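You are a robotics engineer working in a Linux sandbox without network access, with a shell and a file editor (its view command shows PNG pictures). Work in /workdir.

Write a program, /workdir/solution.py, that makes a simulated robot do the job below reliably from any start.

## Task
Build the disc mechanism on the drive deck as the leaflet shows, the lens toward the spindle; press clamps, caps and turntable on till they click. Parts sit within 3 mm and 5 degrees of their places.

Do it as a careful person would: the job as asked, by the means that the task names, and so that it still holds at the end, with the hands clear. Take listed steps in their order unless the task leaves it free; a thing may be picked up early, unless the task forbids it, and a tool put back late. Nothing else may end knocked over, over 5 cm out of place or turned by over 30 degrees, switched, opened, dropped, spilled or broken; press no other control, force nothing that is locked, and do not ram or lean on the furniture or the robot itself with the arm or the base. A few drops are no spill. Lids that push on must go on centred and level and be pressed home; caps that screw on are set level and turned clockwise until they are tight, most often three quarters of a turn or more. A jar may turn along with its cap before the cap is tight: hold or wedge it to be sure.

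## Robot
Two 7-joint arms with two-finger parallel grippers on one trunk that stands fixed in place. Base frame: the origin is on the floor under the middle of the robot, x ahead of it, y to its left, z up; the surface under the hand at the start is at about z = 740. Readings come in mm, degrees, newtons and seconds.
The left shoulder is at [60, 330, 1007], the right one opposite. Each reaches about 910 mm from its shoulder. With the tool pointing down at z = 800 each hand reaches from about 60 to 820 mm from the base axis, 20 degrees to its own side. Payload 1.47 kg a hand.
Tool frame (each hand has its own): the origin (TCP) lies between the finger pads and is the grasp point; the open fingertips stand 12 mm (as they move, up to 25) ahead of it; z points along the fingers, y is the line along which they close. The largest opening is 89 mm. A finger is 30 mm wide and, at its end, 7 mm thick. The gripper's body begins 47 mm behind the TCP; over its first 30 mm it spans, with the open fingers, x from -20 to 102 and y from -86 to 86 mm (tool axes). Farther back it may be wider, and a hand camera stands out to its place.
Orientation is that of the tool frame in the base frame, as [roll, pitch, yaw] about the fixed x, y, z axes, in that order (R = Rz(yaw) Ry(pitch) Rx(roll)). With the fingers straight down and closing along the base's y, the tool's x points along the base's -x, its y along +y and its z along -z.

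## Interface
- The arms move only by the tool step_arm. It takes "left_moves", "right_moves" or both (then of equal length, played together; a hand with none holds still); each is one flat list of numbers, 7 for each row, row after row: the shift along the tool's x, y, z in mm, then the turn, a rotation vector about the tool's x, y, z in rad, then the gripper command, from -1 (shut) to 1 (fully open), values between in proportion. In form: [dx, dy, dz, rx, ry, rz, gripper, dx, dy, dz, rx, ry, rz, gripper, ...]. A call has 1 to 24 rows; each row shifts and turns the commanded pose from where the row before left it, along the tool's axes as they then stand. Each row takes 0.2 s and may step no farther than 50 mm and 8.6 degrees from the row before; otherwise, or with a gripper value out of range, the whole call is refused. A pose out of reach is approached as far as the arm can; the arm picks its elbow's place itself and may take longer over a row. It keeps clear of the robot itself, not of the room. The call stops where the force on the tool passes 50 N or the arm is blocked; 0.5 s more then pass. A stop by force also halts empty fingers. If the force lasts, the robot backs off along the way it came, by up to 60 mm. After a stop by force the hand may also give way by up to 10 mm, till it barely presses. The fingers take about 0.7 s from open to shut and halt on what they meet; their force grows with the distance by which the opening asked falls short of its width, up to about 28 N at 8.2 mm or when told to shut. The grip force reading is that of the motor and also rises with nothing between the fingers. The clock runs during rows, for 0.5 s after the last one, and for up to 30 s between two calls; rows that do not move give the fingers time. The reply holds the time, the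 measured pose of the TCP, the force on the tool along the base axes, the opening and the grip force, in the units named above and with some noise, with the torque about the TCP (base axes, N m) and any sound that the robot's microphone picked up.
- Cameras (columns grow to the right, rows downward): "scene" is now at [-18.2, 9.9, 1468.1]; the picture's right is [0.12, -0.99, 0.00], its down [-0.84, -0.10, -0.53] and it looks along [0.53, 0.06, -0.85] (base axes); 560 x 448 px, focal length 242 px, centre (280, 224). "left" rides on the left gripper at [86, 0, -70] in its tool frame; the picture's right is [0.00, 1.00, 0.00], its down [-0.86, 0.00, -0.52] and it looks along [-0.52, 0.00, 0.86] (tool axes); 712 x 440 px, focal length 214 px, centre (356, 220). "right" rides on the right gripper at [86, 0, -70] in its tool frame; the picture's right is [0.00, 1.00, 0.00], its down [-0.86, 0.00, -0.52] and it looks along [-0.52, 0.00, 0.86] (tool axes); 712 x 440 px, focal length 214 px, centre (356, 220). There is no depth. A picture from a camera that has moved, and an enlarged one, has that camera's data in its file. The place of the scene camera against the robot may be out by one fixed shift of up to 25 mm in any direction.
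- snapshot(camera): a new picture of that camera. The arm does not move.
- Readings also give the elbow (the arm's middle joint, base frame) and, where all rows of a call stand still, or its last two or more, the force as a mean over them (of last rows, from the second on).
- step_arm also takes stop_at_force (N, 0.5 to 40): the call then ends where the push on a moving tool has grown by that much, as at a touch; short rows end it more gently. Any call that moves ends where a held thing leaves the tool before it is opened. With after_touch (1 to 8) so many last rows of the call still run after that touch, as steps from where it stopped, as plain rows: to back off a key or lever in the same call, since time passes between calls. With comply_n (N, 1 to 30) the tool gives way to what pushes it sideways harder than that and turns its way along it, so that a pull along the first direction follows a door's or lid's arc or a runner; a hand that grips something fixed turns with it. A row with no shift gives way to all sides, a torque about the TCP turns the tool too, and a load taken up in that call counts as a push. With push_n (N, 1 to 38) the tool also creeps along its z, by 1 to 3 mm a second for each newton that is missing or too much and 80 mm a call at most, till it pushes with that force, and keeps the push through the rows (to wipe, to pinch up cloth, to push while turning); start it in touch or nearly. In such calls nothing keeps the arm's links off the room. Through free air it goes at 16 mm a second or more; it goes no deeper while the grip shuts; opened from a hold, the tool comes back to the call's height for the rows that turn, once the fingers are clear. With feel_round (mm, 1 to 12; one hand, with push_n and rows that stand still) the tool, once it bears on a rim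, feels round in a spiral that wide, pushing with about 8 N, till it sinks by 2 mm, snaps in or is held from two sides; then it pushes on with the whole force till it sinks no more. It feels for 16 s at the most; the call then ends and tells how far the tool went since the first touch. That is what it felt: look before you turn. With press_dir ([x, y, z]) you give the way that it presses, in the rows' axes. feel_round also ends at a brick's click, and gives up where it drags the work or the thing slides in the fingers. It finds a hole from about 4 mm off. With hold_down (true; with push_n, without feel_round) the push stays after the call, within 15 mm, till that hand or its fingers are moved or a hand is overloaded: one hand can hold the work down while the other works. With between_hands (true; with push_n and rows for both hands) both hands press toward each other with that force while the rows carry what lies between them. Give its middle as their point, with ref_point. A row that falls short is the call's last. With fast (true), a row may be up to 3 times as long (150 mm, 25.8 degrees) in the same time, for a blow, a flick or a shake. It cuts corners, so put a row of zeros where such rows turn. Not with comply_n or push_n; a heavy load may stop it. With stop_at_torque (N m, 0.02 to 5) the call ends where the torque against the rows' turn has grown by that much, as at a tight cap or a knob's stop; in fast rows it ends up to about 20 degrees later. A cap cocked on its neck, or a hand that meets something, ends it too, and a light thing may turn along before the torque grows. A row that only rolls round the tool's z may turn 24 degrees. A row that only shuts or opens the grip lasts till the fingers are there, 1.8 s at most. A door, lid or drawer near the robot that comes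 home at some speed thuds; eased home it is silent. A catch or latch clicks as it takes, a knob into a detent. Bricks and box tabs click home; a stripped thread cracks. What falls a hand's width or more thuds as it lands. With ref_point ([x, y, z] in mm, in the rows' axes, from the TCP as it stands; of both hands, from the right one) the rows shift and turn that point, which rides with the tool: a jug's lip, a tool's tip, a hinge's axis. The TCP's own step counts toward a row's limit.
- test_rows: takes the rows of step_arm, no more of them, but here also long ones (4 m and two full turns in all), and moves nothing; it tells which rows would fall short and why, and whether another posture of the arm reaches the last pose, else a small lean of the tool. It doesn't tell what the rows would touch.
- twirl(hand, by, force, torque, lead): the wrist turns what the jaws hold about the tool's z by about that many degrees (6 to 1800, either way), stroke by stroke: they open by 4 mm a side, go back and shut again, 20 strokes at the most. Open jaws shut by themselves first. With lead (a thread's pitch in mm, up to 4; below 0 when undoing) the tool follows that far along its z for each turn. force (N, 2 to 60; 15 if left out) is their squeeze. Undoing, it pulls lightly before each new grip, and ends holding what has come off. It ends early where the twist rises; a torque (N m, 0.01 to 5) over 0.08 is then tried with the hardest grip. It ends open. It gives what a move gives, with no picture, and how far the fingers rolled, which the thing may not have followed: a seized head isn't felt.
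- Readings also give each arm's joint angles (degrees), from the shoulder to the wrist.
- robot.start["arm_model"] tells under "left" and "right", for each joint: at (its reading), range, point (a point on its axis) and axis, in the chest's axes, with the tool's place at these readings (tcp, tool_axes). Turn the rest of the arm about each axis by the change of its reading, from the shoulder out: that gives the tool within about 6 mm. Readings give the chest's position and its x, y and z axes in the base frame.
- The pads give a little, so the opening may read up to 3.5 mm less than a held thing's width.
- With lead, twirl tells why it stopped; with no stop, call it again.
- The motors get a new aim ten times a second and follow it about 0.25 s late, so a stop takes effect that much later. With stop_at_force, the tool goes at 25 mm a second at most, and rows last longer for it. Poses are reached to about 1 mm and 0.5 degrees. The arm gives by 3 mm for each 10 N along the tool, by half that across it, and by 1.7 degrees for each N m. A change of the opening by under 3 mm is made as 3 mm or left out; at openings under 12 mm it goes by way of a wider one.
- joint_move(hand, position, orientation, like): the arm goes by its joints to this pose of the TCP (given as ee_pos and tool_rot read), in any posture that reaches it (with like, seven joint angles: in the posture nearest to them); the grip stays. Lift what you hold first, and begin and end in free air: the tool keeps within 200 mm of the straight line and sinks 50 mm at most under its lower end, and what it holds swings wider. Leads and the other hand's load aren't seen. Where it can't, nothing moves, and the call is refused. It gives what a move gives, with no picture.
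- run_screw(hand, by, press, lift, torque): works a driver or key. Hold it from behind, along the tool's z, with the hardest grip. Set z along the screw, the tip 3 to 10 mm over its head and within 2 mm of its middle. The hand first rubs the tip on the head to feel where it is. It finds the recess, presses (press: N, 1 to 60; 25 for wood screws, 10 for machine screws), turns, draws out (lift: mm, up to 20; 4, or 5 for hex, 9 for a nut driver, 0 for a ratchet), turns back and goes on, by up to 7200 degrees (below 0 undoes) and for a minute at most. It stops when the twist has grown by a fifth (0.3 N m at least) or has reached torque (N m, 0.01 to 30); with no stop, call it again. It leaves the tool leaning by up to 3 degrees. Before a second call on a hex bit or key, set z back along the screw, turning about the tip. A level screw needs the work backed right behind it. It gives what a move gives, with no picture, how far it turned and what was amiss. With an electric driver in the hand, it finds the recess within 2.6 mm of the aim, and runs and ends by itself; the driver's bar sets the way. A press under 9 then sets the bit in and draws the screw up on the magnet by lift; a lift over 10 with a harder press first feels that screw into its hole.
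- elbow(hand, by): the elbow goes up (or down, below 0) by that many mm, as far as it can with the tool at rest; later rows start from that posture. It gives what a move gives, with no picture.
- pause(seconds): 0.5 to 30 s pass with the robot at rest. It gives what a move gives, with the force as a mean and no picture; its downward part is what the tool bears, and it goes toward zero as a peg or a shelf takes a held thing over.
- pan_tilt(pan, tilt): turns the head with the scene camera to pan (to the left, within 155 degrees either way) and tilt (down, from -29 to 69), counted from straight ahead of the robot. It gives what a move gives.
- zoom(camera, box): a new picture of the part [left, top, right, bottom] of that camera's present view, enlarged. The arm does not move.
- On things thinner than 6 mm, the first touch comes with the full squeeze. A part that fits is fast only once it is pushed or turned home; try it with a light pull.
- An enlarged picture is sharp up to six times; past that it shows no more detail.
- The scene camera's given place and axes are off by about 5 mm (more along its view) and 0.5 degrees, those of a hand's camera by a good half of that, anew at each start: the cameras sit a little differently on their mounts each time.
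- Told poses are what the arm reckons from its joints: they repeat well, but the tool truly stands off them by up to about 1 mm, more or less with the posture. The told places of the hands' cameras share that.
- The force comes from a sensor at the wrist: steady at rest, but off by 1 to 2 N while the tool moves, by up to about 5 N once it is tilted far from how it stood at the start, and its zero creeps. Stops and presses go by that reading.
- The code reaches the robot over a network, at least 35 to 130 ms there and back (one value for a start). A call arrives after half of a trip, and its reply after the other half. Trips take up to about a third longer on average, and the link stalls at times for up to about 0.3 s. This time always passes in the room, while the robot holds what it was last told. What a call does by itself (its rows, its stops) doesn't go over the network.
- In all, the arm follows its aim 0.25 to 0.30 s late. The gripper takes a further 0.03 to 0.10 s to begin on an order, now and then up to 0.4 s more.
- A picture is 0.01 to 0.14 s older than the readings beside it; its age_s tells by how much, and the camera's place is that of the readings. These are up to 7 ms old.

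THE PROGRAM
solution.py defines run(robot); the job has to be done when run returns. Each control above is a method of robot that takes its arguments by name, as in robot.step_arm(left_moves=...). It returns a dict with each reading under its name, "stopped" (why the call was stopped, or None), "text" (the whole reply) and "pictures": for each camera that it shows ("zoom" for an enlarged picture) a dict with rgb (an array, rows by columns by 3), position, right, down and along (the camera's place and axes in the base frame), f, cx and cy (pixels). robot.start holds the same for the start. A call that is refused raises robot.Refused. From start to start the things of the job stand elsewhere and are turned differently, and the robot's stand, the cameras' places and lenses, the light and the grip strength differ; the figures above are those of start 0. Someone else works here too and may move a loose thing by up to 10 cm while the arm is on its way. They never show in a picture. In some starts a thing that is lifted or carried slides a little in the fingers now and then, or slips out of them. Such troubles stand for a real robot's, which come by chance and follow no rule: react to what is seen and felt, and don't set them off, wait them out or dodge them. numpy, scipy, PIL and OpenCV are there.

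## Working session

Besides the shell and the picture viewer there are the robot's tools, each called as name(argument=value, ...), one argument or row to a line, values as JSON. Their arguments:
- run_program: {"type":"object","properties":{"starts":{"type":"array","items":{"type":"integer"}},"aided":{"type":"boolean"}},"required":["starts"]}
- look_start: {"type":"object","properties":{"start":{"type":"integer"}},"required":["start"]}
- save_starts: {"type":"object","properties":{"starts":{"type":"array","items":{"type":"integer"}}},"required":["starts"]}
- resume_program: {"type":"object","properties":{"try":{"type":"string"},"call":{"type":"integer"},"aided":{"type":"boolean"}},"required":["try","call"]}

Start 0 reads:
clock: 0.0
left_ee_pos: [423.5, 325.0, 1041.2]
left_tool_rot: [180.0, 0.0, 180.0]
left_force: [0.0, 0.0, 0.0]
left_moment: [0.0, 0.0, 0.0]
left_finger_gap: 88.8
left_finger_force: 0.1
left_joint angles: [-62.7, -38.0, 47.7, 125.2, 27.3, 83.3, 154.8]
left_elbow: [24.9, 177.0, 1260.0]
right_ee_pos: [379.9, -95.1, 1085.1]
right_tool_rot: [-180.0, -0.1, 179.9]
right_force: [0.0, 0.0, 0.0]
right_moment: [0.0, 0.0, 0.0]
right_finger_gap: 88.8
right_finger_force: 0.1
right_joint angles: [48.2, -16.0, -10.1, 113.7, -2.7, 82.1, -141.1]
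right_elbow: [46.0, -359.0, 1302.9]
chest position: [0.0, -0.2, 1007.0]
chest axes: [[1.0, -0.0005, 0.0], [0.0005, 1.0, 0.0], [0.0, 0.0, 1.0]]
head pan, tilt: [6.7, 57.8]
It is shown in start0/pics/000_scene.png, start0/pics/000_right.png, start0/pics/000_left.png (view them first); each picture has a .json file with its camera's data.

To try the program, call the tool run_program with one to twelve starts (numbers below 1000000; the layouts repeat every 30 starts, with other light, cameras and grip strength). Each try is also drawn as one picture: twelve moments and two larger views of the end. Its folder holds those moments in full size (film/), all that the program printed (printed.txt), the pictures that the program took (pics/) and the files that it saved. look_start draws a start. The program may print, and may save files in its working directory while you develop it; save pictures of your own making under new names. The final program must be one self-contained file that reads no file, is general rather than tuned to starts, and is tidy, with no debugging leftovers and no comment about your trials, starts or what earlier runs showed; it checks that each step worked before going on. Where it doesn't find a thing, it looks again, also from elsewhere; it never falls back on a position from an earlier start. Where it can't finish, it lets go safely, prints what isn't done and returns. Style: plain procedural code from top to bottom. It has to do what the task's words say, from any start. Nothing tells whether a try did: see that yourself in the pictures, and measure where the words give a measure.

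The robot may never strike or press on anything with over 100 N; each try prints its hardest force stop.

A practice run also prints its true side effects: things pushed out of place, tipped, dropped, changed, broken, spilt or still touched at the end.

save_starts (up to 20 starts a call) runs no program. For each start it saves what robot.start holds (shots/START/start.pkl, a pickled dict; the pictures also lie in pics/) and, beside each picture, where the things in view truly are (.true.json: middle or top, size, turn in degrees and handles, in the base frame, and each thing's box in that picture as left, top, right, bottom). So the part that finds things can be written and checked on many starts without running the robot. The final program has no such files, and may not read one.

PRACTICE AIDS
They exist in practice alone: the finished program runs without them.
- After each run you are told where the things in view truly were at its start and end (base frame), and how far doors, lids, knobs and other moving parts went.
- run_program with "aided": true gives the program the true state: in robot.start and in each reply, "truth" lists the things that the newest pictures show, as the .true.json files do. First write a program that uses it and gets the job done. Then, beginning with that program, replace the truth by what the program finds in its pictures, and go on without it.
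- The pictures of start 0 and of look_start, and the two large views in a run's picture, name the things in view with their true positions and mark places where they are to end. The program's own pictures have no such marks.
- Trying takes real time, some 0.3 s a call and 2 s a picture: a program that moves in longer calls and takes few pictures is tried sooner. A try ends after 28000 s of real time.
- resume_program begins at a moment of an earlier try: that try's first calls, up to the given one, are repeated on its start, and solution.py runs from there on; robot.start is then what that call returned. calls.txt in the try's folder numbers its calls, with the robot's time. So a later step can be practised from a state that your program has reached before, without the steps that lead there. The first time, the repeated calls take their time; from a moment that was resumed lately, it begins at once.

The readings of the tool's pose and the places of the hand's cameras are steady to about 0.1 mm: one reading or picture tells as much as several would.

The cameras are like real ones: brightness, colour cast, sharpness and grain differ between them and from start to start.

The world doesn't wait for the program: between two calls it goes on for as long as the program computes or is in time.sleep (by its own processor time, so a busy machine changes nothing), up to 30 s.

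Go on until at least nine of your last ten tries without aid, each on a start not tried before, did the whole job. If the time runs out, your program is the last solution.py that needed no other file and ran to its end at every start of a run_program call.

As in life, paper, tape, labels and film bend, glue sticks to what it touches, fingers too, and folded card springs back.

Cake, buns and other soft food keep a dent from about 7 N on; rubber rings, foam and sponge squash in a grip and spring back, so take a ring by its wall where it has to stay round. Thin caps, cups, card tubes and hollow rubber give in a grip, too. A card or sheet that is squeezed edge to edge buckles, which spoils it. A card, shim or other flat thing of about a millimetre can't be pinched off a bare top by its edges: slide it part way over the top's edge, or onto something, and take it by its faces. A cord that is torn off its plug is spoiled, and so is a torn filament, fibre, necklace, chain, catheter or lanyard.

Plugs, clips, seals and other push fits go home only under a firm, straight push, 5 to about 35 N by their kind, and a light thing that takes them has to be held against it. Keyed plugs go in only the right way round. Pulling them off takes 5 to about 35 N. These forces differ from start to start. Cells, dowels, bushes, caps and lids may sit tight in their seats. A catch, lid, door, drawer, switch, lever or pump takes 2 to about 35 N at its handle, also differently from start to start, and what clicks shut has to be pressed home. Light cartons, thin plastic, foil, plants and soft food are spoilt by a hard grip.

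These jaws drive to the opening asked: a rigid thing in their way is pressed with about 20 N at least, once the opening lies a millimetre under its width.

```bash
cd /workdir; ls -laR . | head -50; cat start0/pics/*.json; nproc; free -g
```

```text
.:
total 16
drwxr-xr-x  4 agent agent 4096 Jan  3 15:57 .
drwxr-xr-x 22 root  root  4096 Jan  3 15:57 ..
drwxr-xr-x  2 agent agent 4096 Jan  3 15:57 pics
drwxr-xr-x  3 agent agent 4096 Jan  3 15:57 start0

./pics:
total 8
drwxr-xr-x 2 agent agent 4096 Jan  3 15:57 .
drwxr-xr-x 4 agent agent 4096 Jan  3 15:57 ..

./start0:
total 12
drwxr-xr-x 3 agent agent 4096 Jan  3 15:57 .
drwxr-xr-x 4 agent agent 4096 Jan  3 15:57 ..
drwxr-xr-x 2 agent agent 4096 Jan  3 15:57 pics

./start0/pics:
total 1240
drwxr-xr-x 2 agent agent   4096 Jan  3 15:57 .
drwxr-xr-x 3 agent agent   4096 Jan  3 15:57 ..
-rw-r--r-- 1 agent agent    193 Jan  1  1970 000_left.json
-rw-r--r-- 1 agent agent 438224 Jan  1  1970 000_left.png
-rw-r--r-- 1 agent agent    193 Jan  1  1970 000_right.json
-rw-r--r-- 1 agent agent 480938 Jan  1  1970 000_right.png
-rw-r--r-- 1 agent agent    193 Jan  1  1970 000_scene.json
-rw-r--r-- 1 agent agent 325730 Jan  1  1970 000_scene.png
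{"position": [336.4, 324.4, 1111.9], "right": [0.0012, 1.0, 0.0013], "down": [0.8559, -0.0017, 0.5171], "along": [0.5171, 0.0005, -0.8559], "f": 213.7, "cx": 356.0, "cy": 220.0, "age_s": 0.046}{"position": [293.6, -94.8, 1154.3], "right": [0.0032, 1.0, 0.0022], "down": [0.8569, -0.0039, 0.5156], "along": [0.5156, 0.0002, -0.8569], "f": 213.7, "cx": 356.0, "cy": 220.0, "age_s": 0.047}{"position": [-18.2, 9.9, 1468.1], "right": [0.1163, -0.9932, 0.0], "down": [-0.8401, -0.0984, -0.5334], "along": [0.5298, 0.062, -0.8459], "f": 242.4, "cx": 280.0, "cy": 224.0, "age_s": 0.037}2
               total        used        free      shared  buff/cache   available
Mem:               3           0           3           0           0           3
Swap:              0           0           0
```

View /workdir/start0/pics/000_scene.png

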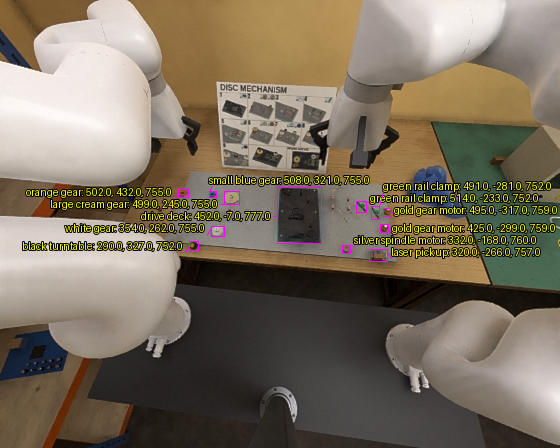

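View /workdir/start0/pics/000_right.png

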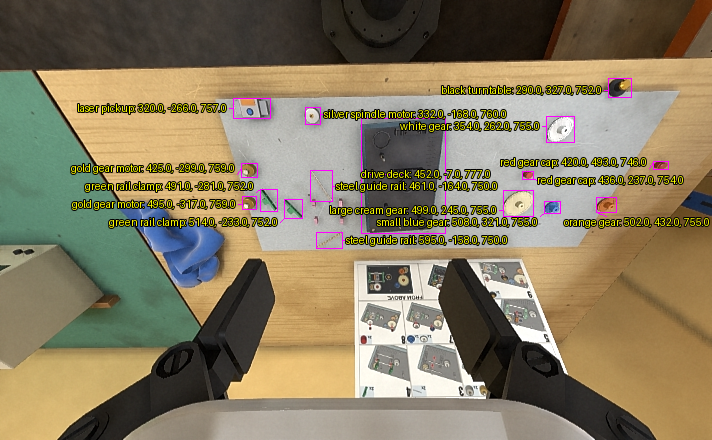

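View /workdir/start0/pics/000_left.png

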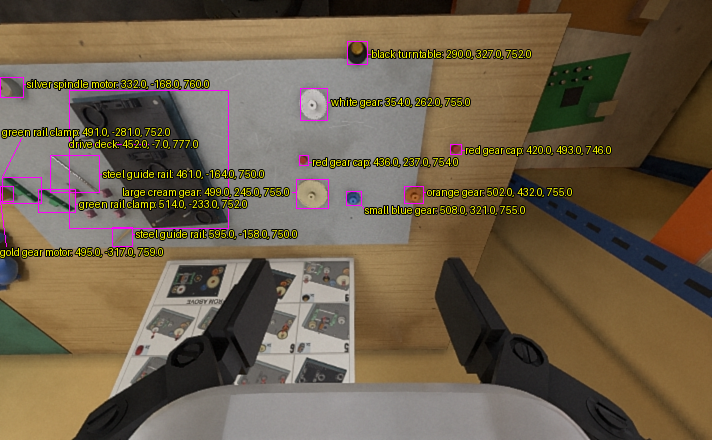

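save_starts(
  starts=[0,1,2,3,4,5,6,7,8,9,10,11,12,13,14,15,16,17,18,19],
)

```text
shots/0: start.pkl, pics/000_scene.true.json, pics/000_right.true.json, pics/000_left.true.json
shots/1: start.pkl, pics/000_scene.true.json, pics/000_right.true.json, pics/000_left.true.json
shots/2: start.pkl, pics/000_scene.true.json, pics/000_right.true.json, pics/000_left.true.json
shots/3: start.pkl, pics/000_scene.true.json, pics/000_right.true.json, pics/000_left.true.json
shots/4: start.pkl, pics/000_scene.true.json, pics/000_right.true.json, pics/000_left.true.json
shots/5: start.pkl, pics/000_scene.true.json, pics/000_right.true.json, pics/000_left.true.json
shots/6: start.pkl, pics/000_scene.true.json, pics/000_right.true.json, pics/000_left.true.json
shots/7: start.pkl, pics/000_scene.true.json, pics/000_right.true.json, pics/000_left.true.json
shots/8: start.pkl, pics/000_scene.true.json, pics/000_right.true.json, pics/000_left.true.json
shots/9: start.pkl, pics/000_scene.true.json, pics/000_right.true.json, pics/000_left.true.json
shots/10: start.pkl, pics/000_scene.true.json, pics/000_right.true.json, pics/000_left.true.json
shots/11: start.pkl, pics/000_scene.true.json, pics/000_right.true.json, pics/000_left.true.json
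shots/12: start.pkl, pics/000_scene.true.json, pics/000_right.true.json, pics/000_left.true.json
shots/13: start.pkl, pics/000_scene.true.json, pics/000_right.true.json, pics/000_left.true.json
shots/14: start.pkl, pics/000_scene.true.json, pics/000_right.true.json, pics/000_left.true.json
shots/15: start.pkl, pics/000_scene.true.json, pics/000_right.true.json, pics/000_left.true.json
shots/16: start.pkl, pics/000_scene.true.json, pics/000_right.true.json, pics/000_left.true.json
shots/17: start.pkl, pics/000_scene.true.json, pics/000_right.true.json, pics/000_left.true.json
shots/18: start.pkl, pics/000_scene.true.json, pics/000_right.true.json, pics/000_left.true.json
shots/19: start.pkl, pics/000_scene.true.json, pics/000_right.true.json, pics/000_left.true.json
```

look_start(
  start=1,
)

```text
clock: 0.0
left_ee_pos: [401.4, 231.0, 1071.2]
left_tool_rot: [179.9, 0.0, -179.9]
left_force: [0.0, 0.0, 0.0]
left_moment: [0.0, 0.0, 0.0]
left_finger_gap: 88.8
left_finger_force: 0.0
left_joint angles: [42.8, -26.0, -20.8, 122.9, -9.1, 81.7, -154.7]
left_elbow: [10.7, 400.9, 1292.1]
right_ee_pos: [383.1, -81.1, 1057.4]
right_tool_rot: [180.0, 0.0, -179.9]
right_force: [0.0, 0.0, 0.0]
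right_moment: [0.0, 0.0, 0.0]
right_finger_gap: 88.8
right_finger_force: 0.0
right_joint angles: [45.2, -14.0, -6.7, 116.6, -1.7, 77.3, -140.9]
right_elbow: [50.0, -349.1, 1304.0]
chest position: [-0.0, 0.0, 1006.9]
chest axes: [[1.0, 0.0005, 0.0], [-0.0005, 1.0, 0.0], [0.0, 0.0, 1.0]]
head pan, tilt: [1.8, 53.0]
pictures: runs/002_start1/pics/000_scene.png, runs/002_start1/pics/000_right.png, runs/002_start1/pics/000_left.png
```

```bash
cd /workdir; cat shots/0/pics/000_right.true.json; echo; cat shots/0/pics/000_left.true.json; echo; cat shots/0/pics/000_scene.true.json; python3 -c "
import pickle
d=pickle.load(open('shots/0/start.pkl','rb'))
for k,v in d.items():
    if k!='pictures': print(k,v)
print({k:{a:(b if a!='rgb' else b.shape) for a,b in v.items()} for k,v in d['pictures'].items()})
"; python3 -V; pip list 2>/dev/null
```

```text
{"time_s": 0.0, "things": [{"name": "drive deck", "centre": [452.0, -7.0, 777.0], "size": [224.0, 144.0, 58.0], "yaw": -176.0, "tilt": 0, "foot_top_z": [748.0, 806.0], "box": [361, 118, 445, 233]}, {"name": "silver spindle motor", "centre": [332.0, -168.0, 760.0], "size": [24.0, 24.0, 25.0], "yaw": 139.0, "tilt": 0, "foot_top_z": [748.0, 773.0], "box": [305, 107, 320, 124]}, {"name": "gold gear motor", "centre": [425.0, -299.0, 759.0], "size": [24.0, 24.0, 22.0], "yaw": -1.0, "tilt": 0, "foot_top_z": [748.0, 770.0], "box": [241, 163, 257, 177]}, {"name": "gold gear motor", "centre": [495.0, -317.0, 759.0], "size": [24.0, 24.0, 22.0], "yaw": -176.0, "tilt": 0, "foot_top_z": [748.0, 770.0], "box": [242, 196, 256, 209]}, {"name": "large cream gear", "centre": [499.0, 245.0, 755.0], "size": [56.0, 56.0, 15.0], "yaw": -89.0, "tilt": 0, "foot_top_z": [748.0, 763.0], "box": [503, 190, 533, 216]}, {"name": "white gear", "centre": [354.0,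 262.0, 755.0], "size": [40.0, 40.0, 15.0], "yaw": -66.0, "tilt": 0, "foot_top_z": [748.0, 763.0], "box": [546, 116, 574, 142]}, {"name": "orange gear", "centre": [502.0, 432.0, 755.0], "size": [32.0, 32.0, 15.0], "yaw": 30.0, "tilt": 0, "foot_top_z": [748.0, 763.0], "box": [596, 197, 616, 212]}, {"name": "small blue gear", "centre": [508.0, 321.0, 755.0], "size": [26.0, 26.0, 15.0], "yaw": -22.0, "tilt": 0, "foot_top_z": [748.0, 763.0], "box": [544, 201, 560, 213]}, {"name": "steel guide rail", "centre": [461.0, -164.0, 750.0], "size": [75.0, 4.0, 4.0], "yaw": 29.0, "tilt": 0, "foot_top_z": [748.0, 752.0], "box": [310, 170, 332, 201]}, {"name": "steel guide rail", "centre": [595.0, -158.0, 750.0], "size": [75.0, 4.0, 4.0], "yaw": -55.0, "tilt": 0, "foot_top_z": [748.0, 752.0], "box": [316, 232, 342, 248]}, {"name": "laser pickup", "centre": [320.0, -266.0, 757.0], "size": [28.0, 52.0, 19.0], "yaw": -180.0, "tilt": 0, "foot_top_z": [748.0, 767.0], "box": [233, 98, 270, 118]}, {"name": "red gear cap", "centre": [420.0, 493.0, 746.0], "size": [13.0, 13.0, 12.0], "yaw": 26.0, "tilt": 0, "foot_top_z": [740.0, 752.0], "box": [653, 161, 668, 169]}, {"name": "red gear cap", "centre": [436.0, 237.0, 754.0], "size": [13.0, 13.0, 12.0], "yaw": 11.0, "tilt": 0, "foot_top_z": [748.0, 760.0], "box": [522, 171, 533, 179]}, {"name": "green rail clamp", "centre": [514.0, -233.0, 752.0], "size": [9.0, 50.0, 14.0], "yaw": 129.0, "tilt": 90, "foot_top_z": [748.0, 757.0], "box": [284, 199, 302, 218]}, {"name": "green rail clamp", "centre": [491.0, -281.0, 752.0], "size": [9.0, 50.0, 14.0], "yaw": 117.0, "tilt": 90, "foot_top_z": [748.0, 757.0], "box": [260, 189, 277, 211]}, {"name": "black turntable", "centre": [290.0, 327.0, 752.0], "size": [28.0, 28.0, 14.0], "yaw": 64.0, "tilt": 24, "foot_top_z":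 [738.0, 766.0], "box": [608, 78, 631, 97]}]}
{"time_s": 0.0, "things": [{"name": "drive deck", "centre": [452.0, -7.0, 777.0], "size": [224.0, 144.0, 58.0], "yaw": -176.0, "tilt": 0, "foot_top_z": [748.0, 806.0], "box": [69, 90, 228, 228]}, {"name": "silver spindle motor", "centre": [332.0, -168.0, 760.0], "size": [24.0, 24.0, 25.0], "yaw": 139.0, "tilt": 0, "foot_top_z": [748.0, 773.0], "box": [0, 77, 23, 97]}, {"name": "gold gear motor", "centre": [425.0, -299.0, 759.0], "size": [24.0, 24.0, 22.0], "yaw": -1.0, "tilt": 0, "foot_top_z": [748.0, 770.0]}, {"name": "gold gear motor", "centre": [495.0, -317.0, 759.0], "size": [24.0, 24.0, 22.0], "yaw": -176.0, "tilt": 0, "foot_top_z": [748.0, 770.0], "box": [0, 186, 13, 201]}, {"name": "large cream gear", "centre": [499.0, 245.0, 755.0], "size": [56.0, 56.0, 15.0], "yaw": -89.0, "tilt": 0, "foot_top_z": [748.0, 763.0], "box": [296, 179, 328, 208]}, {"name": "white gear", "centre": [354.0, 262.0, 755.0], "size": [40.0, 40.0, 15.0], "yaw": -66.0, "tilt": 0, "foot_top_z": [748.0, 763.0], "box": [300, 88, 327, 120]}, {"name": "orange gear", "centre": [502.0, 432.0, 755.0], "size": [32.0, 32.0, 15.0], "yaw": 30.0, "tilt": 0, "foot_top_z": [748.0, 763.0], "box": [404, 186, 423, 203]}, {"name": "small blue gear", "centre": [508.0, 321.0, 755.0], "size": [26.0, 26.0, 15.0], "yaw": -22.0, "tilt": 0, "foot_top_z": [748.0, 763.0], "box": [346, 191, 361, 205]}, {"name": "steel guide rail", "centre": [461.0, -164.0, 750.0], "size": [75.0, 4.0, 4.0], "yaw": 29.0, "tilt": 0, "foot_top_z": [748.0, 752.0], "box": [50, 155, 99, 192]}, {"name": "steel guide rail", "centre": [595.0, -158.0, 750.0], "size": [75.0, 4.0, 4.0], "yaw": -55.0, "tilt": 0, "foot_top_z": [748.0, 752.0], "box": [112, 227, 132, 246]}, {"name": "laser pickup", "centre":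 [320.0, -266.0, 757.0], "size": [28.0, 52.0, 19.0], "yaw": -180.0, "tilt": 0, "foot_top_z": [748.0, 767.0]}, {"name": "red gear cap", "centre": [420.0, 493.0, 746.0], "size": [13.0, 13.0, 12.0], "yaw": 26.0, "tilt": 0, "foot_top_z": [740.0, 752.0], "box": [450, 144, 461, 154]}, {"name": "red gear cap", "centre": [436.0, 237.0, 754.0], "size": [13.0, 13.0, 12.0], "yaw": 11.0, "tilt": 0, "foot_top_z": [748.0, 760.0], "box": [299, 155, 308, 165]}, {"name": "green rail clamp", "centre": [514.0, -233.0, 752.0], "size": [9.0, 50.0, 14.0], "yaw": 129.0, "tilt": 90, "foot_top_z": [748.0, 757.0], "box": [38, 189, 75, 212]}, {"name": "green rail clamp", "centre": [491.0, -281.0, 752.0], "size": [9.0, 50.0, 14.0], "yaw": 117.0, "tilt": 90, "foot_top_z": [748.0, 757.0], "box": [2, 177, 41, 203]}, {"name": "black turntable", "centre": [290.0, 327.0, 752.0], "size": [28.0, 28.0, 14.0], "yaw": 64.0, "tilt": 24, "foot_top_z": [738.0, 766.0], "box": [347, 41, 367, 64]}]}
{"time_s": 0.0, "things": [{"name": "drive deck", "centre": [452.0, -7.0, 777.0], "size": [224.0, 144.0, 58.0], "yaw": -176.0, "tilt": 0, "foot_top_z": [748.0, 806.0], "box": [277, 187, 321, 243]}, {"name": "silver spindle motor", "centre": [332.0, -168.0, 760.0], "size": [24.0, 24.0, 25.0], "yaw": 139.0, "tilt": 0, "foot_top_z": [748.0, 773.0], "box": [342, 245, 350, 253]}, {"name": "gold gear motor", "centre": [425.0, -299.0, 759.0], "size": [24.0, 24.0, 22.0], "yaw": -1.0, "tilt": 0, "foot_top_z": [748.0, 770.0], "box": [380, 224, 388, 232]}, {"name": "gold gear motor", "centre": [495.0, -317.0, 759.0], "size": [24.0, 24.0, 22.0], "yaw": -176.0, "tilt": 0, "foot_top_z": [748.0, 770.0], "box": [383, 208, 391, 216]}, {"name": "large cream gear", "centre": [499.0, 245.0, 755.0], "size": [56.0, 56.0, 15.0], "yaw": -89.0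, "tilt": 0, "foot_top_z": [748.0, 763.0], "box": [224, 191, 239, 204]}, {"name": "white gear", "centre": [354.0, 262.0, 755.0], "size": [40.0, 40.0, 15.0], "yaw": -66.0, "tilt": 0, "foot_top_z": [748.0, 763.0], "box": [211, 226, 224, 236]}, {"name": "orange gear", "centre": [502.0, 432.0, 755.0], "size": [32.0, 32.0, 15.0], "yaw": 30.0, "tilt": 0, "foot_top_z": [748.0, 763.0], "box": [178, 189, 188, 197]}, {"name": "small blue gear", "centre": [508.0, 321.0, 755.0], "size": [26.0, 26.0, 15.0], "yaw": -22.0, "tilt": 0, "foot_top_z": [748.0, 763.0], "box": [209, 191, 216, 197]}, {"name": "steel guide rail", "centre": [461.0, -164.0, 750.0], "size": [75.0, 4.0, 4.0], "yaw": 29.0, "tilt": 0, "foot_top_z": [748.0, 752.0]}, {"name": "steel guide rail", "centre": [595.0, -158.0, 750.0], "size": [75.0, 4.0, 4.0], "yaw": -55.0, "tilt": 0, "foot_top_z": [748.0, 752.0]}, {"name": "laser pickup", "centre": [320.0, -266.0, 757.0], "size": [28.0, 52.0, 19.0], "yaw": -180.0, "tilt": 0, "foot_top_z": [748.0, 767.0], "box": [369, 249, 387, 261]}, {"name": "red gear cap", "centre": [420.0, 493.0, 746.0], "size": [13.0, 13.0, 12.0], "yaw": 26.0, "tilt": 0, "foot_top_z": [740.0, 752.0]}, {"name": "red gear cap", "centre": [436.0, 237.0, 754.0], "size": [13.0, 13.0, 12.0], "yaw": 11.0, "tilt": 0, "foot_top_z": [748.0, 760.0]}, {"name": "green rail clamp", "centre": [514.0, -233.0, 752.0], "size": [9.0, 50.0, 14.0], "yaw": 129.0, "tilt": 90, "foot_top_z": [748.0, 757.0], "box": [356, 201, 366, 212]}, {"name": "green rail clamp", "centre": [491.0, -281.0, 752.0], "size": [9.0, 50.0, 14.0], "yaw": 117.0, "tilt": 90, "foot_top_z": [748.0, 757.0], "box": [371, 206, 379, 219]}, {"name": "black turntable", "centre": [290.0, 327.0, 752.0], "size": [28.0, 28.0, 14.0], "yaw": 64.0, "tilt": 24, "foot_top_z":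 [738.0, 766.0], "box": [189, 241, 198, 250]}]}stopped None
text clock: 0.0
left_ee_pos: [423.5, 325.0, 1041.2]
left_tool_rot: [180.0, 0.0, 180.0]
left_force: [0.0, 0.0, 0.0]
left_moment: [0.0, 0.0, 0.0]
left_finger_gap: 88.8
left_finger_force: 0.1
left_joint angles: [-62.7, -38.0, 47.7, 125.2, 27.3, 83.3, 154.8]
left_elbow: [24.9, 177.0, 1260.0]
right_ee_pos: [379.9, -95.1, 1085.1]
right_tool_rot: [-180.0, -0.1, 179.9]
right_force: [0.0, 0.0, 0.0]
right_moment: [0.0, 0.0, 0.0]
right_finger_gap: 88.8
right_finger_force: 0.1
right_joint angles: [48.2, -16.0, -10.1, 113.7, -2.7, 82.1, -141.1]
right_elbow: [46.0, -359.0, 1302.9]
chest position: [0.0, -0.2, 1007.0]
chest axes: [[1.0, -0.0005, 0.0], [0.0005, 1.0, 0.0], [0.0, 0.0, 1.0]]
head pan, tilt: [6.7, 57.8]
clock 0.0
left_ee_pos [423.5, 325.0, 1041.2]
left_tool_rot [180.0, 0.0, 180.0]
left_force [0.0, 0.0, 0.0]
left_moment [0.0, 0.0, 0.0]
left_finger_gap 88.8
left_finger_force 0.1
left_joint angles [-62.7, -38.0, 47.7, 125.2, 27.3, 83.3, 154.8]
left_elbow [24.9, 177.0, 1260.0]
right_ee_pos [379.9, -95.1, 1085.1]
right_tool_rot [-180.0, -0.1, 179.9]
right_force [0.0, 0.0, 0.0]
right_moment [0.0, 0.0, 0.0]
right_finger_gap 88.8
right_finger_force 0.1
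right_joint angles [48.2, -16.0, -10.1, 113.7, -2.7, 82.1, -141.1]
right_elbow [46.0, -359.0, 1302.9]
chest position [0.0, -0.2, 1007.0]
chest axes [[1.0, -0.0005, 0.0], [0.0005, 1.0, 0.0], [0.0, 0.0, 1.0]]
head pan, tilt [6.7, 57.8]
arm_model {'left': {'at': [-62.73, -37.97, 47.74, 125.2, 27.28, 83.34, 154.77], 'range': [[-175.0, 175.0], [-116.0, 118.0], [-175.0, 175.0], [-3.0, 181.0], [-175.0, 175.0], [-95.0, 178.0], [-175.0, 175.0]], 'point': [[60.0, 330.0, 0.0], [60.0, 330.0, 0.0], [-22.6, 169.8, 231.0], [24.7, 176.7, 252.7], [354.8, 292.9, 281.3], [354.8, 292.9, 281.3], [423.5, 325.3, 184.2]], 'axis': [[0.0, 0.0, -1.0], [-0.8888, 0.4582, 0.0], [0.2819, 0.5469, -0.7883], [-0.3304, 0.8267, 0.4554], [-0.8986, -0.4232, 0.1163], [-0.4261, 0.9047, 0.0001], [0.0004, 0.0001, 1.0]], 'slides': [False, False, False, False, False, False, False], 'tcp': [423.5, 325.3, 34.4], 'tool_axes': [[-1.0, 0.0002, 0.0004], [0.0002, 1.0, -0.0001], [-0.0004, -0.0001, -1.0]]}, 'right': {'at': [48.19, -15.98, -10.13, 113.74, -2.69, 82.08, -141.06], 'range': [[-175.0, 175.0], [-116.0, 118.0], [-175.0, 175.0], [-3.0, 181.0], [-175.0, 175.0], [-95.0, 178.0], [-175.0, 175.0]], 'point': [[60.0, -330.0, 0.0], [60.0, -330.0, 0.0], [6.2, -390.1, 281.7], [46.2, -359.3, 295.9], [321.2, -142.8, 325.0], [321.2, -142.8, 325.0], [380.2, -95.0, 227.9]], 'axis': [[0.0, 0.0, 1.0], [-0.7453, 0.6667, 0.0], [-0.1836, -0.2052, 0.9613], [-0.6211, 0.7823, 0.0484], [0.7714, 0.621, -0.1389], [-0.6269, 0.7791, 0.002], [-0.0022, 0.0008, -1.0]], 'slides': [False, False, False, False, False, False, False], 'tcp': [379.8, -94.9, 78.1], 'tool_axes': [[-1.0, 0.002, 0.0022], [0.002, 1.0, 0.0008], [-0.0022, 0.0008, -1.0]]}}
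{'scene': {'position': array([ -18.2,    9.9, 1468.1]), 'right': array([ 0.1163, -0.9932,  0.    ]), 'down': array([-0.8401, -0.0984, -0.5334]), 'along': array([ 0.5298,  0.062 , -0.8459]), 'f': 242.4, 'cx': 280.0, 'cy': 224.0, 'age_s': 0.037, 'rgb': (448, 560, 3)}, 'right': {'position': array([ 293.6,  -94.8, 1154.3]), 'right': array([0.0032, 1.    , 0.0022]), 'down': array([ 0.8569, -0.0039,  0.5156]), 'along': array([ 5.156e-01,  2.000e-04, -8.569e-01]), 'f': 213.7, 'cx': 356.0, 'cy': 220.0, 'age_s': 0.047, 'rgb': (440, 712, 3)}, 'left': {'position': array([ 336.4,  324.4, 1111.9]), 'right': array([0.0012, 1.    , 0.0013]), 'down': array([ 0.8559, -0.0017,  0.5171]), 'along': array([ 5.171e-01,  5.000e-04, -8.559e-01]), 'f': 213.7, 'cx': 356.0, 'cy': 220.0, 'age_s': 0.046, 'rgb': (440, 712, 3)}}
Python 3.13.15
```

View /workdir/runs/002_start1/pics/000_right.png

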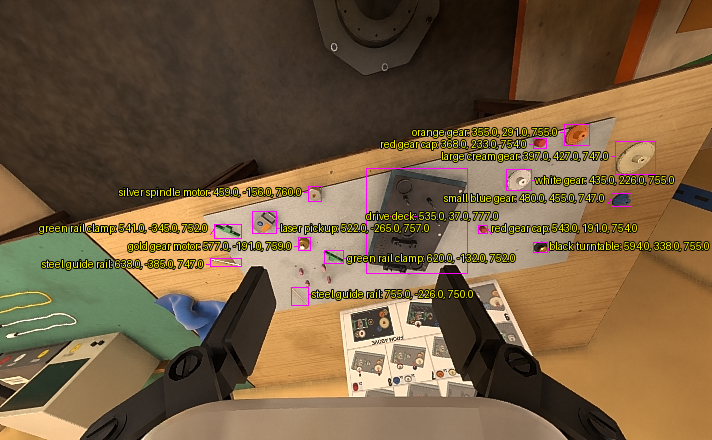

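View /workdir/runs/002_start1/pics/000_scene.png

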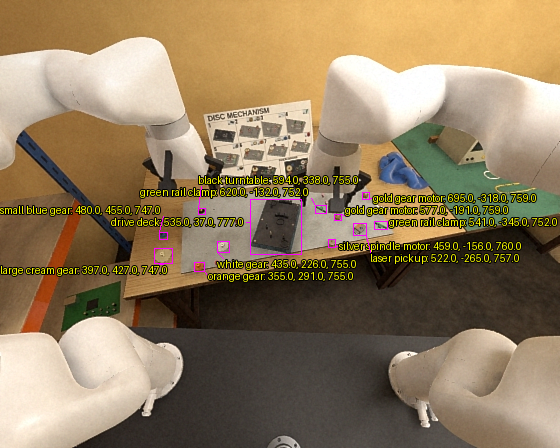

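```bash
cd /workdir; cat > solution.py <<'EOF'
import numpy as np
from PIL import Image
def run(robot):
    print([a for a in dir(robot) if not a.startswith('_')])
    r = robot.zoom(camera='scene', box=[210, 75, 345, 175])
    print(r['text'])
    print({k:{a:(b if a!='rgb' else b.shape) for a,b in v.items()} for k,v in r['pictures'].items()})
    r = robot.zoom(camera='right', box=[350, 255, 470, 335])
    r = robot.zoom(camera='right', box=[340, 110, 470, 240])
    r = robot.zoom(camera='right', box=[225, 90, 360, 180])
    r = robot.zoom(camera='right', box=[225, 160, 360, 255])
    r = robot.zoom(camera='left', box=[280, 30, 400, 130])
    r = robot.zoom(camera='left', box=[280, 135, 470, 215])
    r = robot.snapshot(camera='right')
    print(r['text'])
    print(r.keys())
EOF
```

```text
(no output)
```

run_program(
  starts=[0],
  aided=true,
)

```text
start 0: the program ran to its end; ended at 1 s after 8 calls; force stops 0; side effects: none; picture: runs/003_start0/film.png
truly, at the start (base frame, mm): drive deck middle [452.0, -7.0, 777.0], turned -176.0 degrees; silver spindle motor middle [332.0, -168.0, 760.0], turned 139.0 degrees; gold gear motor middle [425.0, -299.0, 759.0], turned -1.0 degrees; gold gear motor middle [495.0, -317.0, 759.0], turned -176.0 degrees; large cream gear middle [499.0, 245.0, 755.0], turned -89.0 degrees; white gear middle [354.0, 262.0, 755.0], turned -66.0 degrees; orange gear middle [502.0, 432.0, 755.0], turned 30.0 degrees; small blue gear middle [508.0, 321.0, 755.0], turned -22.0 degrees; steel guide rail middle [461.0, -164.0, 750.0], turned 29.0 degrees; steel guide rail middle [595.0, -158.0, 750.0], turned -55.0 degrees; laser pickup middle [320.0, -266.0, 757.0], turned -180.0 degrees; red gear cap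 middle [420.0, 493.0, 746.0], turned 26.0 degrees; red gear cap middle [436.0, 237.0, 754.0], turned 11.0 degrees; green rail clamp middle [514.0, -233.0, 752.0], turned 129.0 degrees; green rail clamp middle [491.0, -281.0, 752.0], turned 117.0 degrees; black turntable middle [290.0, 327.0, 752.0], turned 64.0 degrees
truly, at the end (base frame, mm): drive deck middle [452.0, -7.0, 777.0], turned -176.0 degrees; silver spindle motor middle [332.0, -168.0, 760.0], turned 139.0 degrees; gold gear motor middle [425.0, -299.0, 759.0], turned -1.0 degrees; gold gear motor middle [495.0, -317.0, 759.0], turned -176.0 degrees; large cream gear middle [499.0, 245.0, 755.0], turned -89.0 degrees; white gear middle [354.0, 262.0, 755.0], turned -66.0 degrees; orange gear middle [502.0, 432.0, 755.0], turned 30.0 degrees; small blue gear middle [508.0, 321.0, 755.0], turned -22.0 degrees; steel guide rail middle [461.0, -164.0, 750.0], turned 29.0 degrees; steel guide rail middle [595.0, -158.0, 750.0], turned -55.0 degrees; laser pickup middle [320.0, -266.0, 757.0], turned -180.0 degrees; red gear cap middle [420.0, 493.0, 746.0], turned 26.0 degrees; red gear cap middle [436.0, 237.0, 754.0], turned 11.0 degrees; green rail clamp middle [514.0, -233.0, 752.0], turned 129.0 degrees; green rail clamp middle [491.0, -281.0, 752.0], turned 117.0 degrees; black turntable middle [290.0, 327.0, 752.0], turned 64.0 degrees
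['Refused', 'start']
4.15 times; it has an f, cx and cy of its own
{'zoom': {'position': array([ -18.2,    9.9, 1468.1]), 'right': array([ 0.1167, -0.9932,  0.    ]), 'down': array([-0.8401, -0.0987, -0.5334]), 'along': array([ 0.5297,  0.0623, -0.8459]), 'f': 1005.6, 'cx': 290.4, 'cy': 634.7, 'age_s': 0.027, 'rgb': (448, 560, 3)}}
taken
dict_keys(['stopped', 'text', 'taken', 'truth', 'pictures'])
```

```bash
cd /workdir; ls -la runs/003_start0 runs/003_start0/*/; cat runs/003_start0/calls.txt
```

```text
runs/003_start0:
total 924
drwxr-xr-x 4 agent agent   4096 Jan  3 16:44 .
drwxr-xr-x 4 agent agent   4096 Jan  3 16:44 ..
-rw-r--r-- 1 agent agent    108 Jan  1  1970 calls.txt
drwxr-xr-x 2 agent agent   4096 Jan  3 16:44 film
-rw-r--r-- 1 agent agent 914422 Jan  1  1970 film.png
drwxr-xr-x 2 agent agent   4096 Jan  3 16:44 pics
-rw-r--r-- 1 agent agent    401 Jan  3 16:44 printed.txt
-rw-r--r-- 1 agent agent    742 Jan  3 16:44 solution.py

runs/003_start0/film/:
total 2744
drwxr-xr-x 2 agent agent   4096 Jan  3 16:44 .
drwxr-xr-x 4 agent agent   4096 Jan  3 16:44 ..
-rw-r--r-- 1 agent agent 231935 Jan  1  1970 00_0s.png
-rw-r--r-- 1 agent agent 231935 Jan  1  1970 01_0s.png
-rw-r--r-- 1 agent agent 231935 Jan  1  1970 02_0s.png
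-rw-r--r-- 1 agent agent 231935 Jan  1  1970 03_0s.png
-rw-r--r-- 1 agent agent 231935 Jan  1  1970 04_0s.png
-rw-r--r-- 1 agent agent 231935 Jan  1  1970 05_0s.png
-rw-r--r-- 1 agent agent 232164 Jan  1  1970 06_1s.png
-rw-r--r-- 1 agent agent 232164 Jan  1  1970 07_1s.png
-rw-r--r-- 1 agent agent 232164 Jan  1  1970 08_1s.png
-rw-r--r-- 1 agent agent 232164 Jan  1  1970 09_1s.png
-rw-r--r-- 1 agent agent 232164 Jan  1  1970 10_1s.png
-rw-r--r-- 1 agent agent 232164 Jan  1  1970 11_1s.png

runs/003_start0/pics/:
total 4480
drwxr-xr-x 2 agent agent   4096 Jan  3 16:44 .
drwxr-xr-x 4 agent agent   4096 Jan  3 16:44 ..
-rw-r--r-- 1 agent agent    193 Jan  1  1970 000_left.json
-rw-r--r-- 1 agent agent 434709 Jan  1  1970 000_left.png
-rw-r--r-- 1 agent agent    193 Jan  1  1970 000_right.json
-rw-r--r-- 1 agent agent 474621 Jan  1  1970 000_right.png
-rw-r--r-- 1 agent agent    193 Jan  1  1970 000_scene.json
-rw-r--r-- 1 agent agent 324451 Jan  1  1970 000_scene.png
-rw-r--r-- 1 agent agent    195 Jan  1  1970 001_zoom.json
-rw-r--r-- 1 agent agent 353956 Jan  1  1970 001_zoom.png
-rw-r--r-- 1 agent agent    192 Jan  1  1970 002_zoom.json
-rw-r--r-- 1 agent agent 460375 Jan  1  1970 002_zoom.png
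-rw-r--r-- 1 agent agent    193 Jan  1  1970 003_zoom.json
-rw-r--r-- 1 agent agent 410566 Jan  1  1970 003_zoom.png
-rw-r--r-- 1 agent agent    194 Jan  1  1970 004_zoom.json
-rw-r--r-- 1 agent agent 392044 Jan  1  1970 004_zoom.png
-rw-r--r-- 1 agent agent    193 Jan  1  1970 005_zoom.json
-rw-r--r-- 1 agent agent 417337 Jan  1  1970 005_zoom.png
-rw-r--r-- 1 agent agent    189 Jan  1  1970 006_zoom.json
-rw-r--r-- 1 agent agent 379092 Jan  1  1970 006_zoom.png
-rw-r--r-- 1 agent agent    189 Jan  1  1970 007_zoom.json
-rw-r--r-- 1 agent agent 387004 Jan  1  1970 007_zoom.png
-rw-r--r-- 1 agent agent    193 Jan  1  1970 008_right.json
-rw-r--r-- 1 agent agent 475951 Jan  1  1970 008_right.png
1 0.1 s zoom
2 0.2 s zoom
3 0.3 s zoom
4 0.4 s zoom
5 0.4 s zoom
6 0.5 s zoom
7 0.6 s zoom
8 0.7 s snapshot
```

View /workdir/runs/003_start0/pics/001_zoom.png

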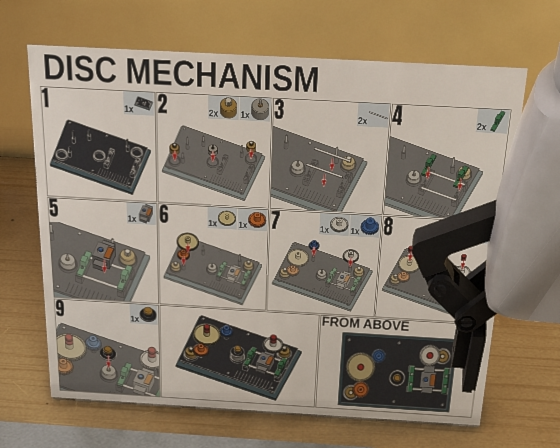

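View /workdir/runs/003_start0/pics/002_zoom.png

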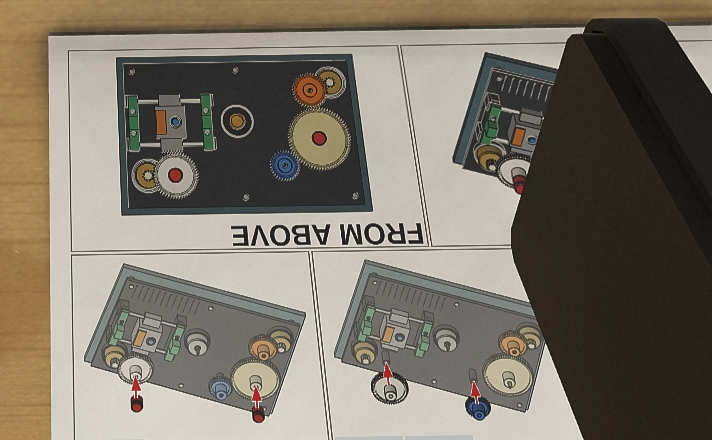

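View /workdir/runs/003_start0/pics/003_zoom.png

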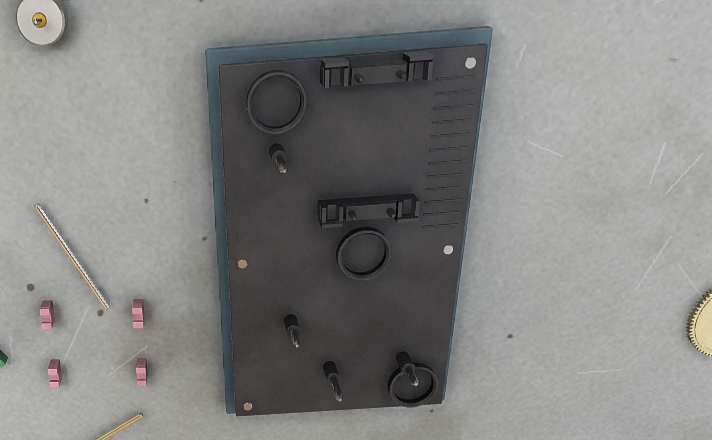

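View /workdir/runs/003_start0/pics/005_zoom.png

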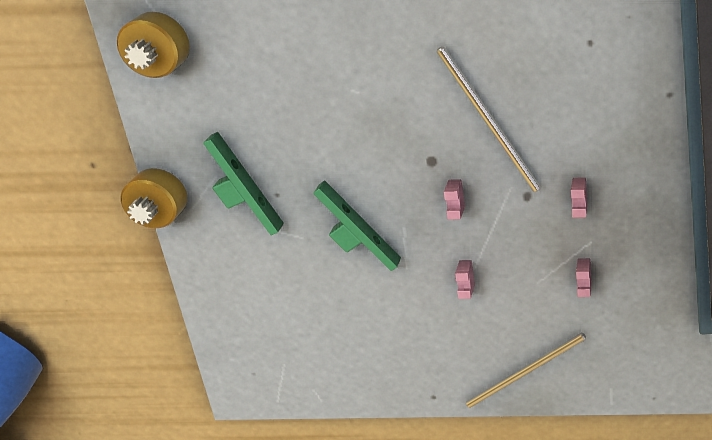

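View /workdir/runs/003_start0/film.png

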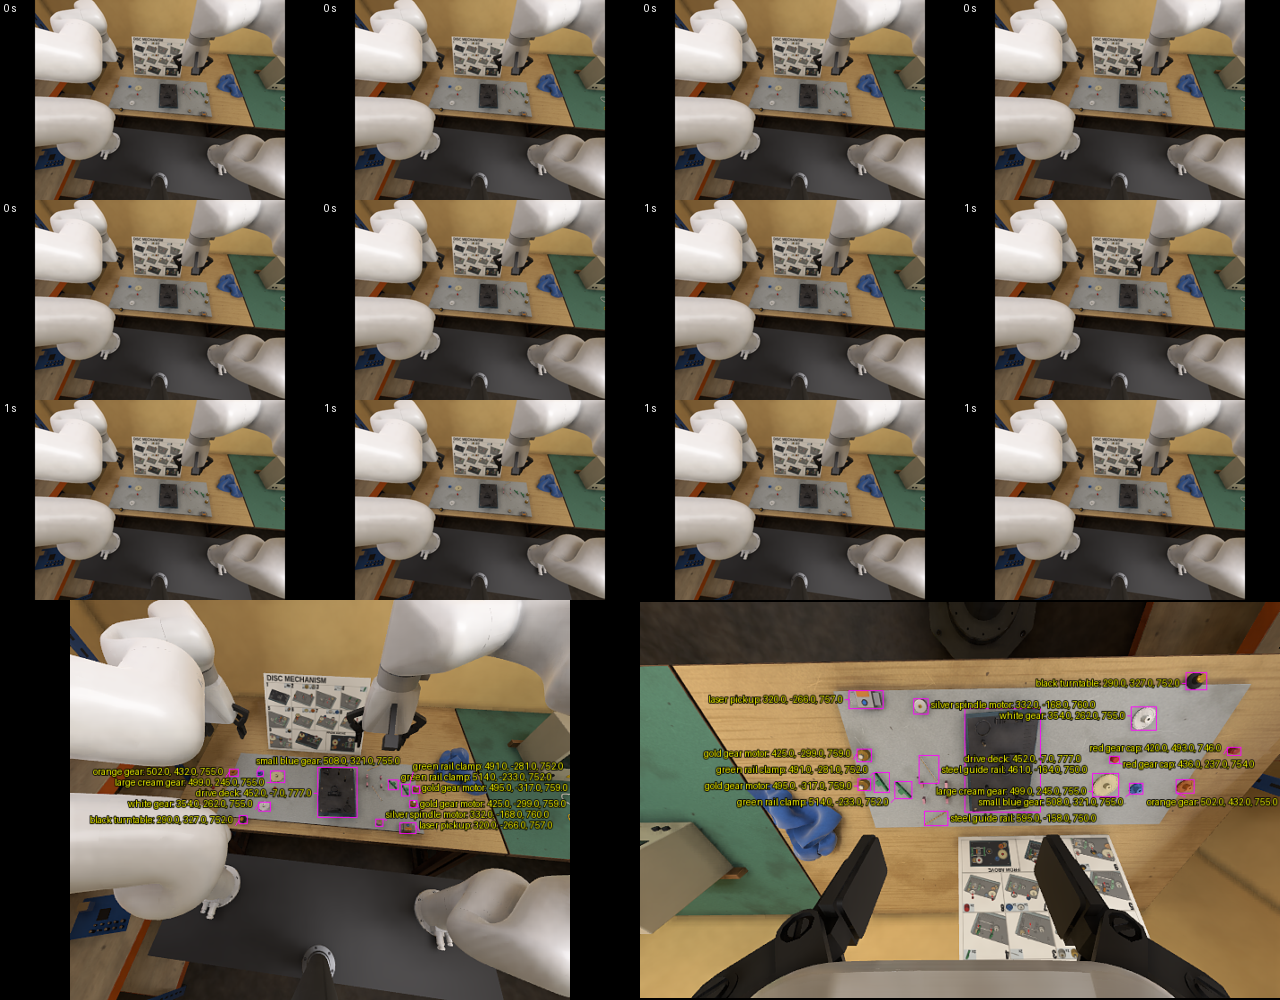

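```bash
cd /workdir; cat > truth.py <<'EOF'
import json,glob,numpy as np
def things(s):
    out=[]
    for c in ['right','left','scene']:
        for t in json.load(open(f'/workdir/shots/{s}/pics/000_{c}.true.json'))['things']:
            if not any(o['name']==t['name'] and o['centre']==t['centre'] for o in out): out.append(t)
    return out
if __name__=='__main__':
    import sys
    for s in range(int(sys.argv[1]),int(sys.argv[2])):
        T=things(s)
        d=[t for t in T if t['name']=='drive deck'][0]
        print(s,len(T),'deck',d['centre'],d['yaw'],d['size'], '| odd:',[(t['name'],t['tilt'],t['foot_top_z']) for t in T if t['tilt']>1 or (t['foot_top_z'][0] not in (748,740))])
EOF
python3 truth.py 0 20
```

```text
0 16 deck [452.0, -7.0, 777.0] -176.0 [224.0, 144.0, 58.0] | odd: [('green rail clamp', 90, [748.0, 757.0]), ('green rail clamp', 90, [748.0, 757.0]), ('black turntable', 24, [738.0, 766.0])]
1 16 deck [535.0, 37.0, 777.0] -11.0 [224.0, 144.0, 58.0] | odd: [('steel guide rail', 8, [740.0, 754.0]), ('green rail clamp', 90, [748.0, 757.0]), ('green rail clamp', 90, [748.0, 757.0])]
2 16 deck [577.0, 49.0, 777.0] 100.0 [224.0, 144.0, 58.0] | odd: [('gold gear motor', 35, [737.0, 774.0]), ('white gear', 18, [739.0, 767.0]), ('green rail clamp', 90, [748.0, 757.0]), ('green rail clamp', 90, [748.0, 757.0]), ('black turntable', 33, [737.0, 770.0])]
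3 16 deck [490.0, 187.0, 777.0] 5.0 [224.0, 144.0, 58.0] | odd: [('gold gear motor', 30, [737.0, 773.0]), ('green rail clamp', 90, [748.0, 757.0]), ('green rail clamp', 90, [748.0, 757.0])]
4 16 deck [482.0, 95.0, 777.0] -3.0 [224.0, 144.0, 58.0] | odd: [('green rail clamp', 90, [748.0, 757.0]), ('green rail clamp', 90, [748.0, 757.0])]
5 16 deck [611.0, -72.0, 777.0] -94.0 [224.0, 144.0, 58.0] | odd: [('silver spindle motor', 32, [739.0, 773.0]), ('green rail clamp', 90, [748.0, 757.0]), ('green rail clamp', 90, [740.0, 749.0])]
6 16 deck [476.0, 24.0, 777.0] -3.0 [224.0, 144.0, 58.0] | odd: [('green rail clamp', 90, [748.0, 757.0]), ('green rail clamp', 90, [748.0, 757.0])]
7 16 deck [526.0, 37.0, 777.0] 96.0 [224.0, 144.0, 58.0] | odd: [('large cream gear', 12, [738.0, 769.0]), ('small blue gear', 25, [738.0, 766.0]), ('laser pickup', 26, [739.0, 774.0]), ('green rail clamp', 90, [748.0, 757.0]), ('green rail clamp', 90, [748.0, 757.0])]
8 16 deck [436.0, 138.0, 777.0] 85.0 [224.0, 144.0, 58.0] | odd: [('gold gear motor', 25, [737.0, 772.0]), ('red gear cap', 180, [740.0, 752.0]), ('green rail clamp', 90, [748.0, 757.0]), ('green rail clamp', 90, [748.0, 757.0])]
9 16 deck [512.0, 1.0, 777.0] 1.0 [224.0, 144.0, 58.0] | odd: [('green rail clamp', 90, [748.0, 757.0]), ('green rail clamp', 90, [748.0, 757.0])]
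10 16 deck [466.0, -49.0, 777.0] 49.0 [224.0, 144.0, 58.0] | odd: [('green rail clamp', 90, [740.0, 749.0]), ('green rail clamp', 69, [740.0, 762.0])]
11 16 deck [623.0, -14.0, 777.0] -26.0 [224.0, 144.0, 58.0] | odd: [('large cream gear', 10, [740.0, 765.0]), ('green rail clamp', 90, [748.0, 757.0]), ('green rail clamp', 90, [748.0, 757.0]), ('black turntable', 25, [738.0, 767.0])]
12 16 deck [403.0, 24.0, 777.0] 108.0 [224.0, 144.0, 58.0] | odd: [('steel guide rail', 11, [748.0, 765.0]), ('green rail clamp', 90, [748.0, 757.0]), ('green rail clamp', 90, [748.0, 757.0])]
13 16 deck [545.0, -86.0, 777.0] 157.0 [224.0, 144.0, 58.0] | odd: [('orange gear', 19, [738.0, 767.0]), ('green rail clamp', 90, [748.0, 757.0]), ('green rail clamp', 122, [737.0, 760.0])]
14 16 deck [493.0, 68.0, 777.0] 168.0 [224.0, 144.0, 58.0] | odd: [('gold gear motor', 25, [738.0, 771.0]), ('large cream gear', 10, [738.0, 766.0]), ('small blue gear', 34, [738.0, 769.0]), ('green rail clamp', 90, [748.0, 757.0]), ('green rail clamp', 90, [748.0, 757.0])]
15 16 deck [583.0, -28.0, 777.0] 16.0 [224.0, 144.0, 58.0] | odd: [('silver spindle motor', 24, [739.0, 773.0]), ('gold gear motor', 32, [739.0, 771.0]), ('green rail clamp', 90, [748.0, 757.0]), ('green rail clamp', 90, [748.0, 757.0])]
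16 16 deck [424.0, -32.0, 777.0] -156.0 [224.0, 144.0, 58.0] | odd: [('steel guide rail', 22, [739.0, 745.0]), ('green rail clamp', 90, [748.0, 757.0]), ('green rail clamp', 90, [748.0, 757.0])]
17 16 deck [584.0, -41.0, 777.0] -168.0 [224.0, 144.0, 58.0] | odd: [('steel guide rail', 17, [748.0, 765.0]), ('green rail clamp', 90, [748.0, 757.0]), ('green rail clamp', 90, [748.0, 757.0])]
18 16 deck [569.0, -58.0, 777.0] 79.0 [224.0, 144.0, 58.0] | odd: [('gold gear motor', 90, [735.0, 769.0]), ('laser pickup', 22, [736.0, 776.0]), ('green rail clamp', 90, [748.0, 757.0]), ('green rail clamp', 90, [748.0, 757.0])]
19 16 deck [463.0, -85.0, 777.0] 83.0 [224.0, 144.0, 58.0] | odd: [('green rail clamp', 90, [748.0, 757.0]), ('green rail clamp', 90, [748.0, 757.0])]
```

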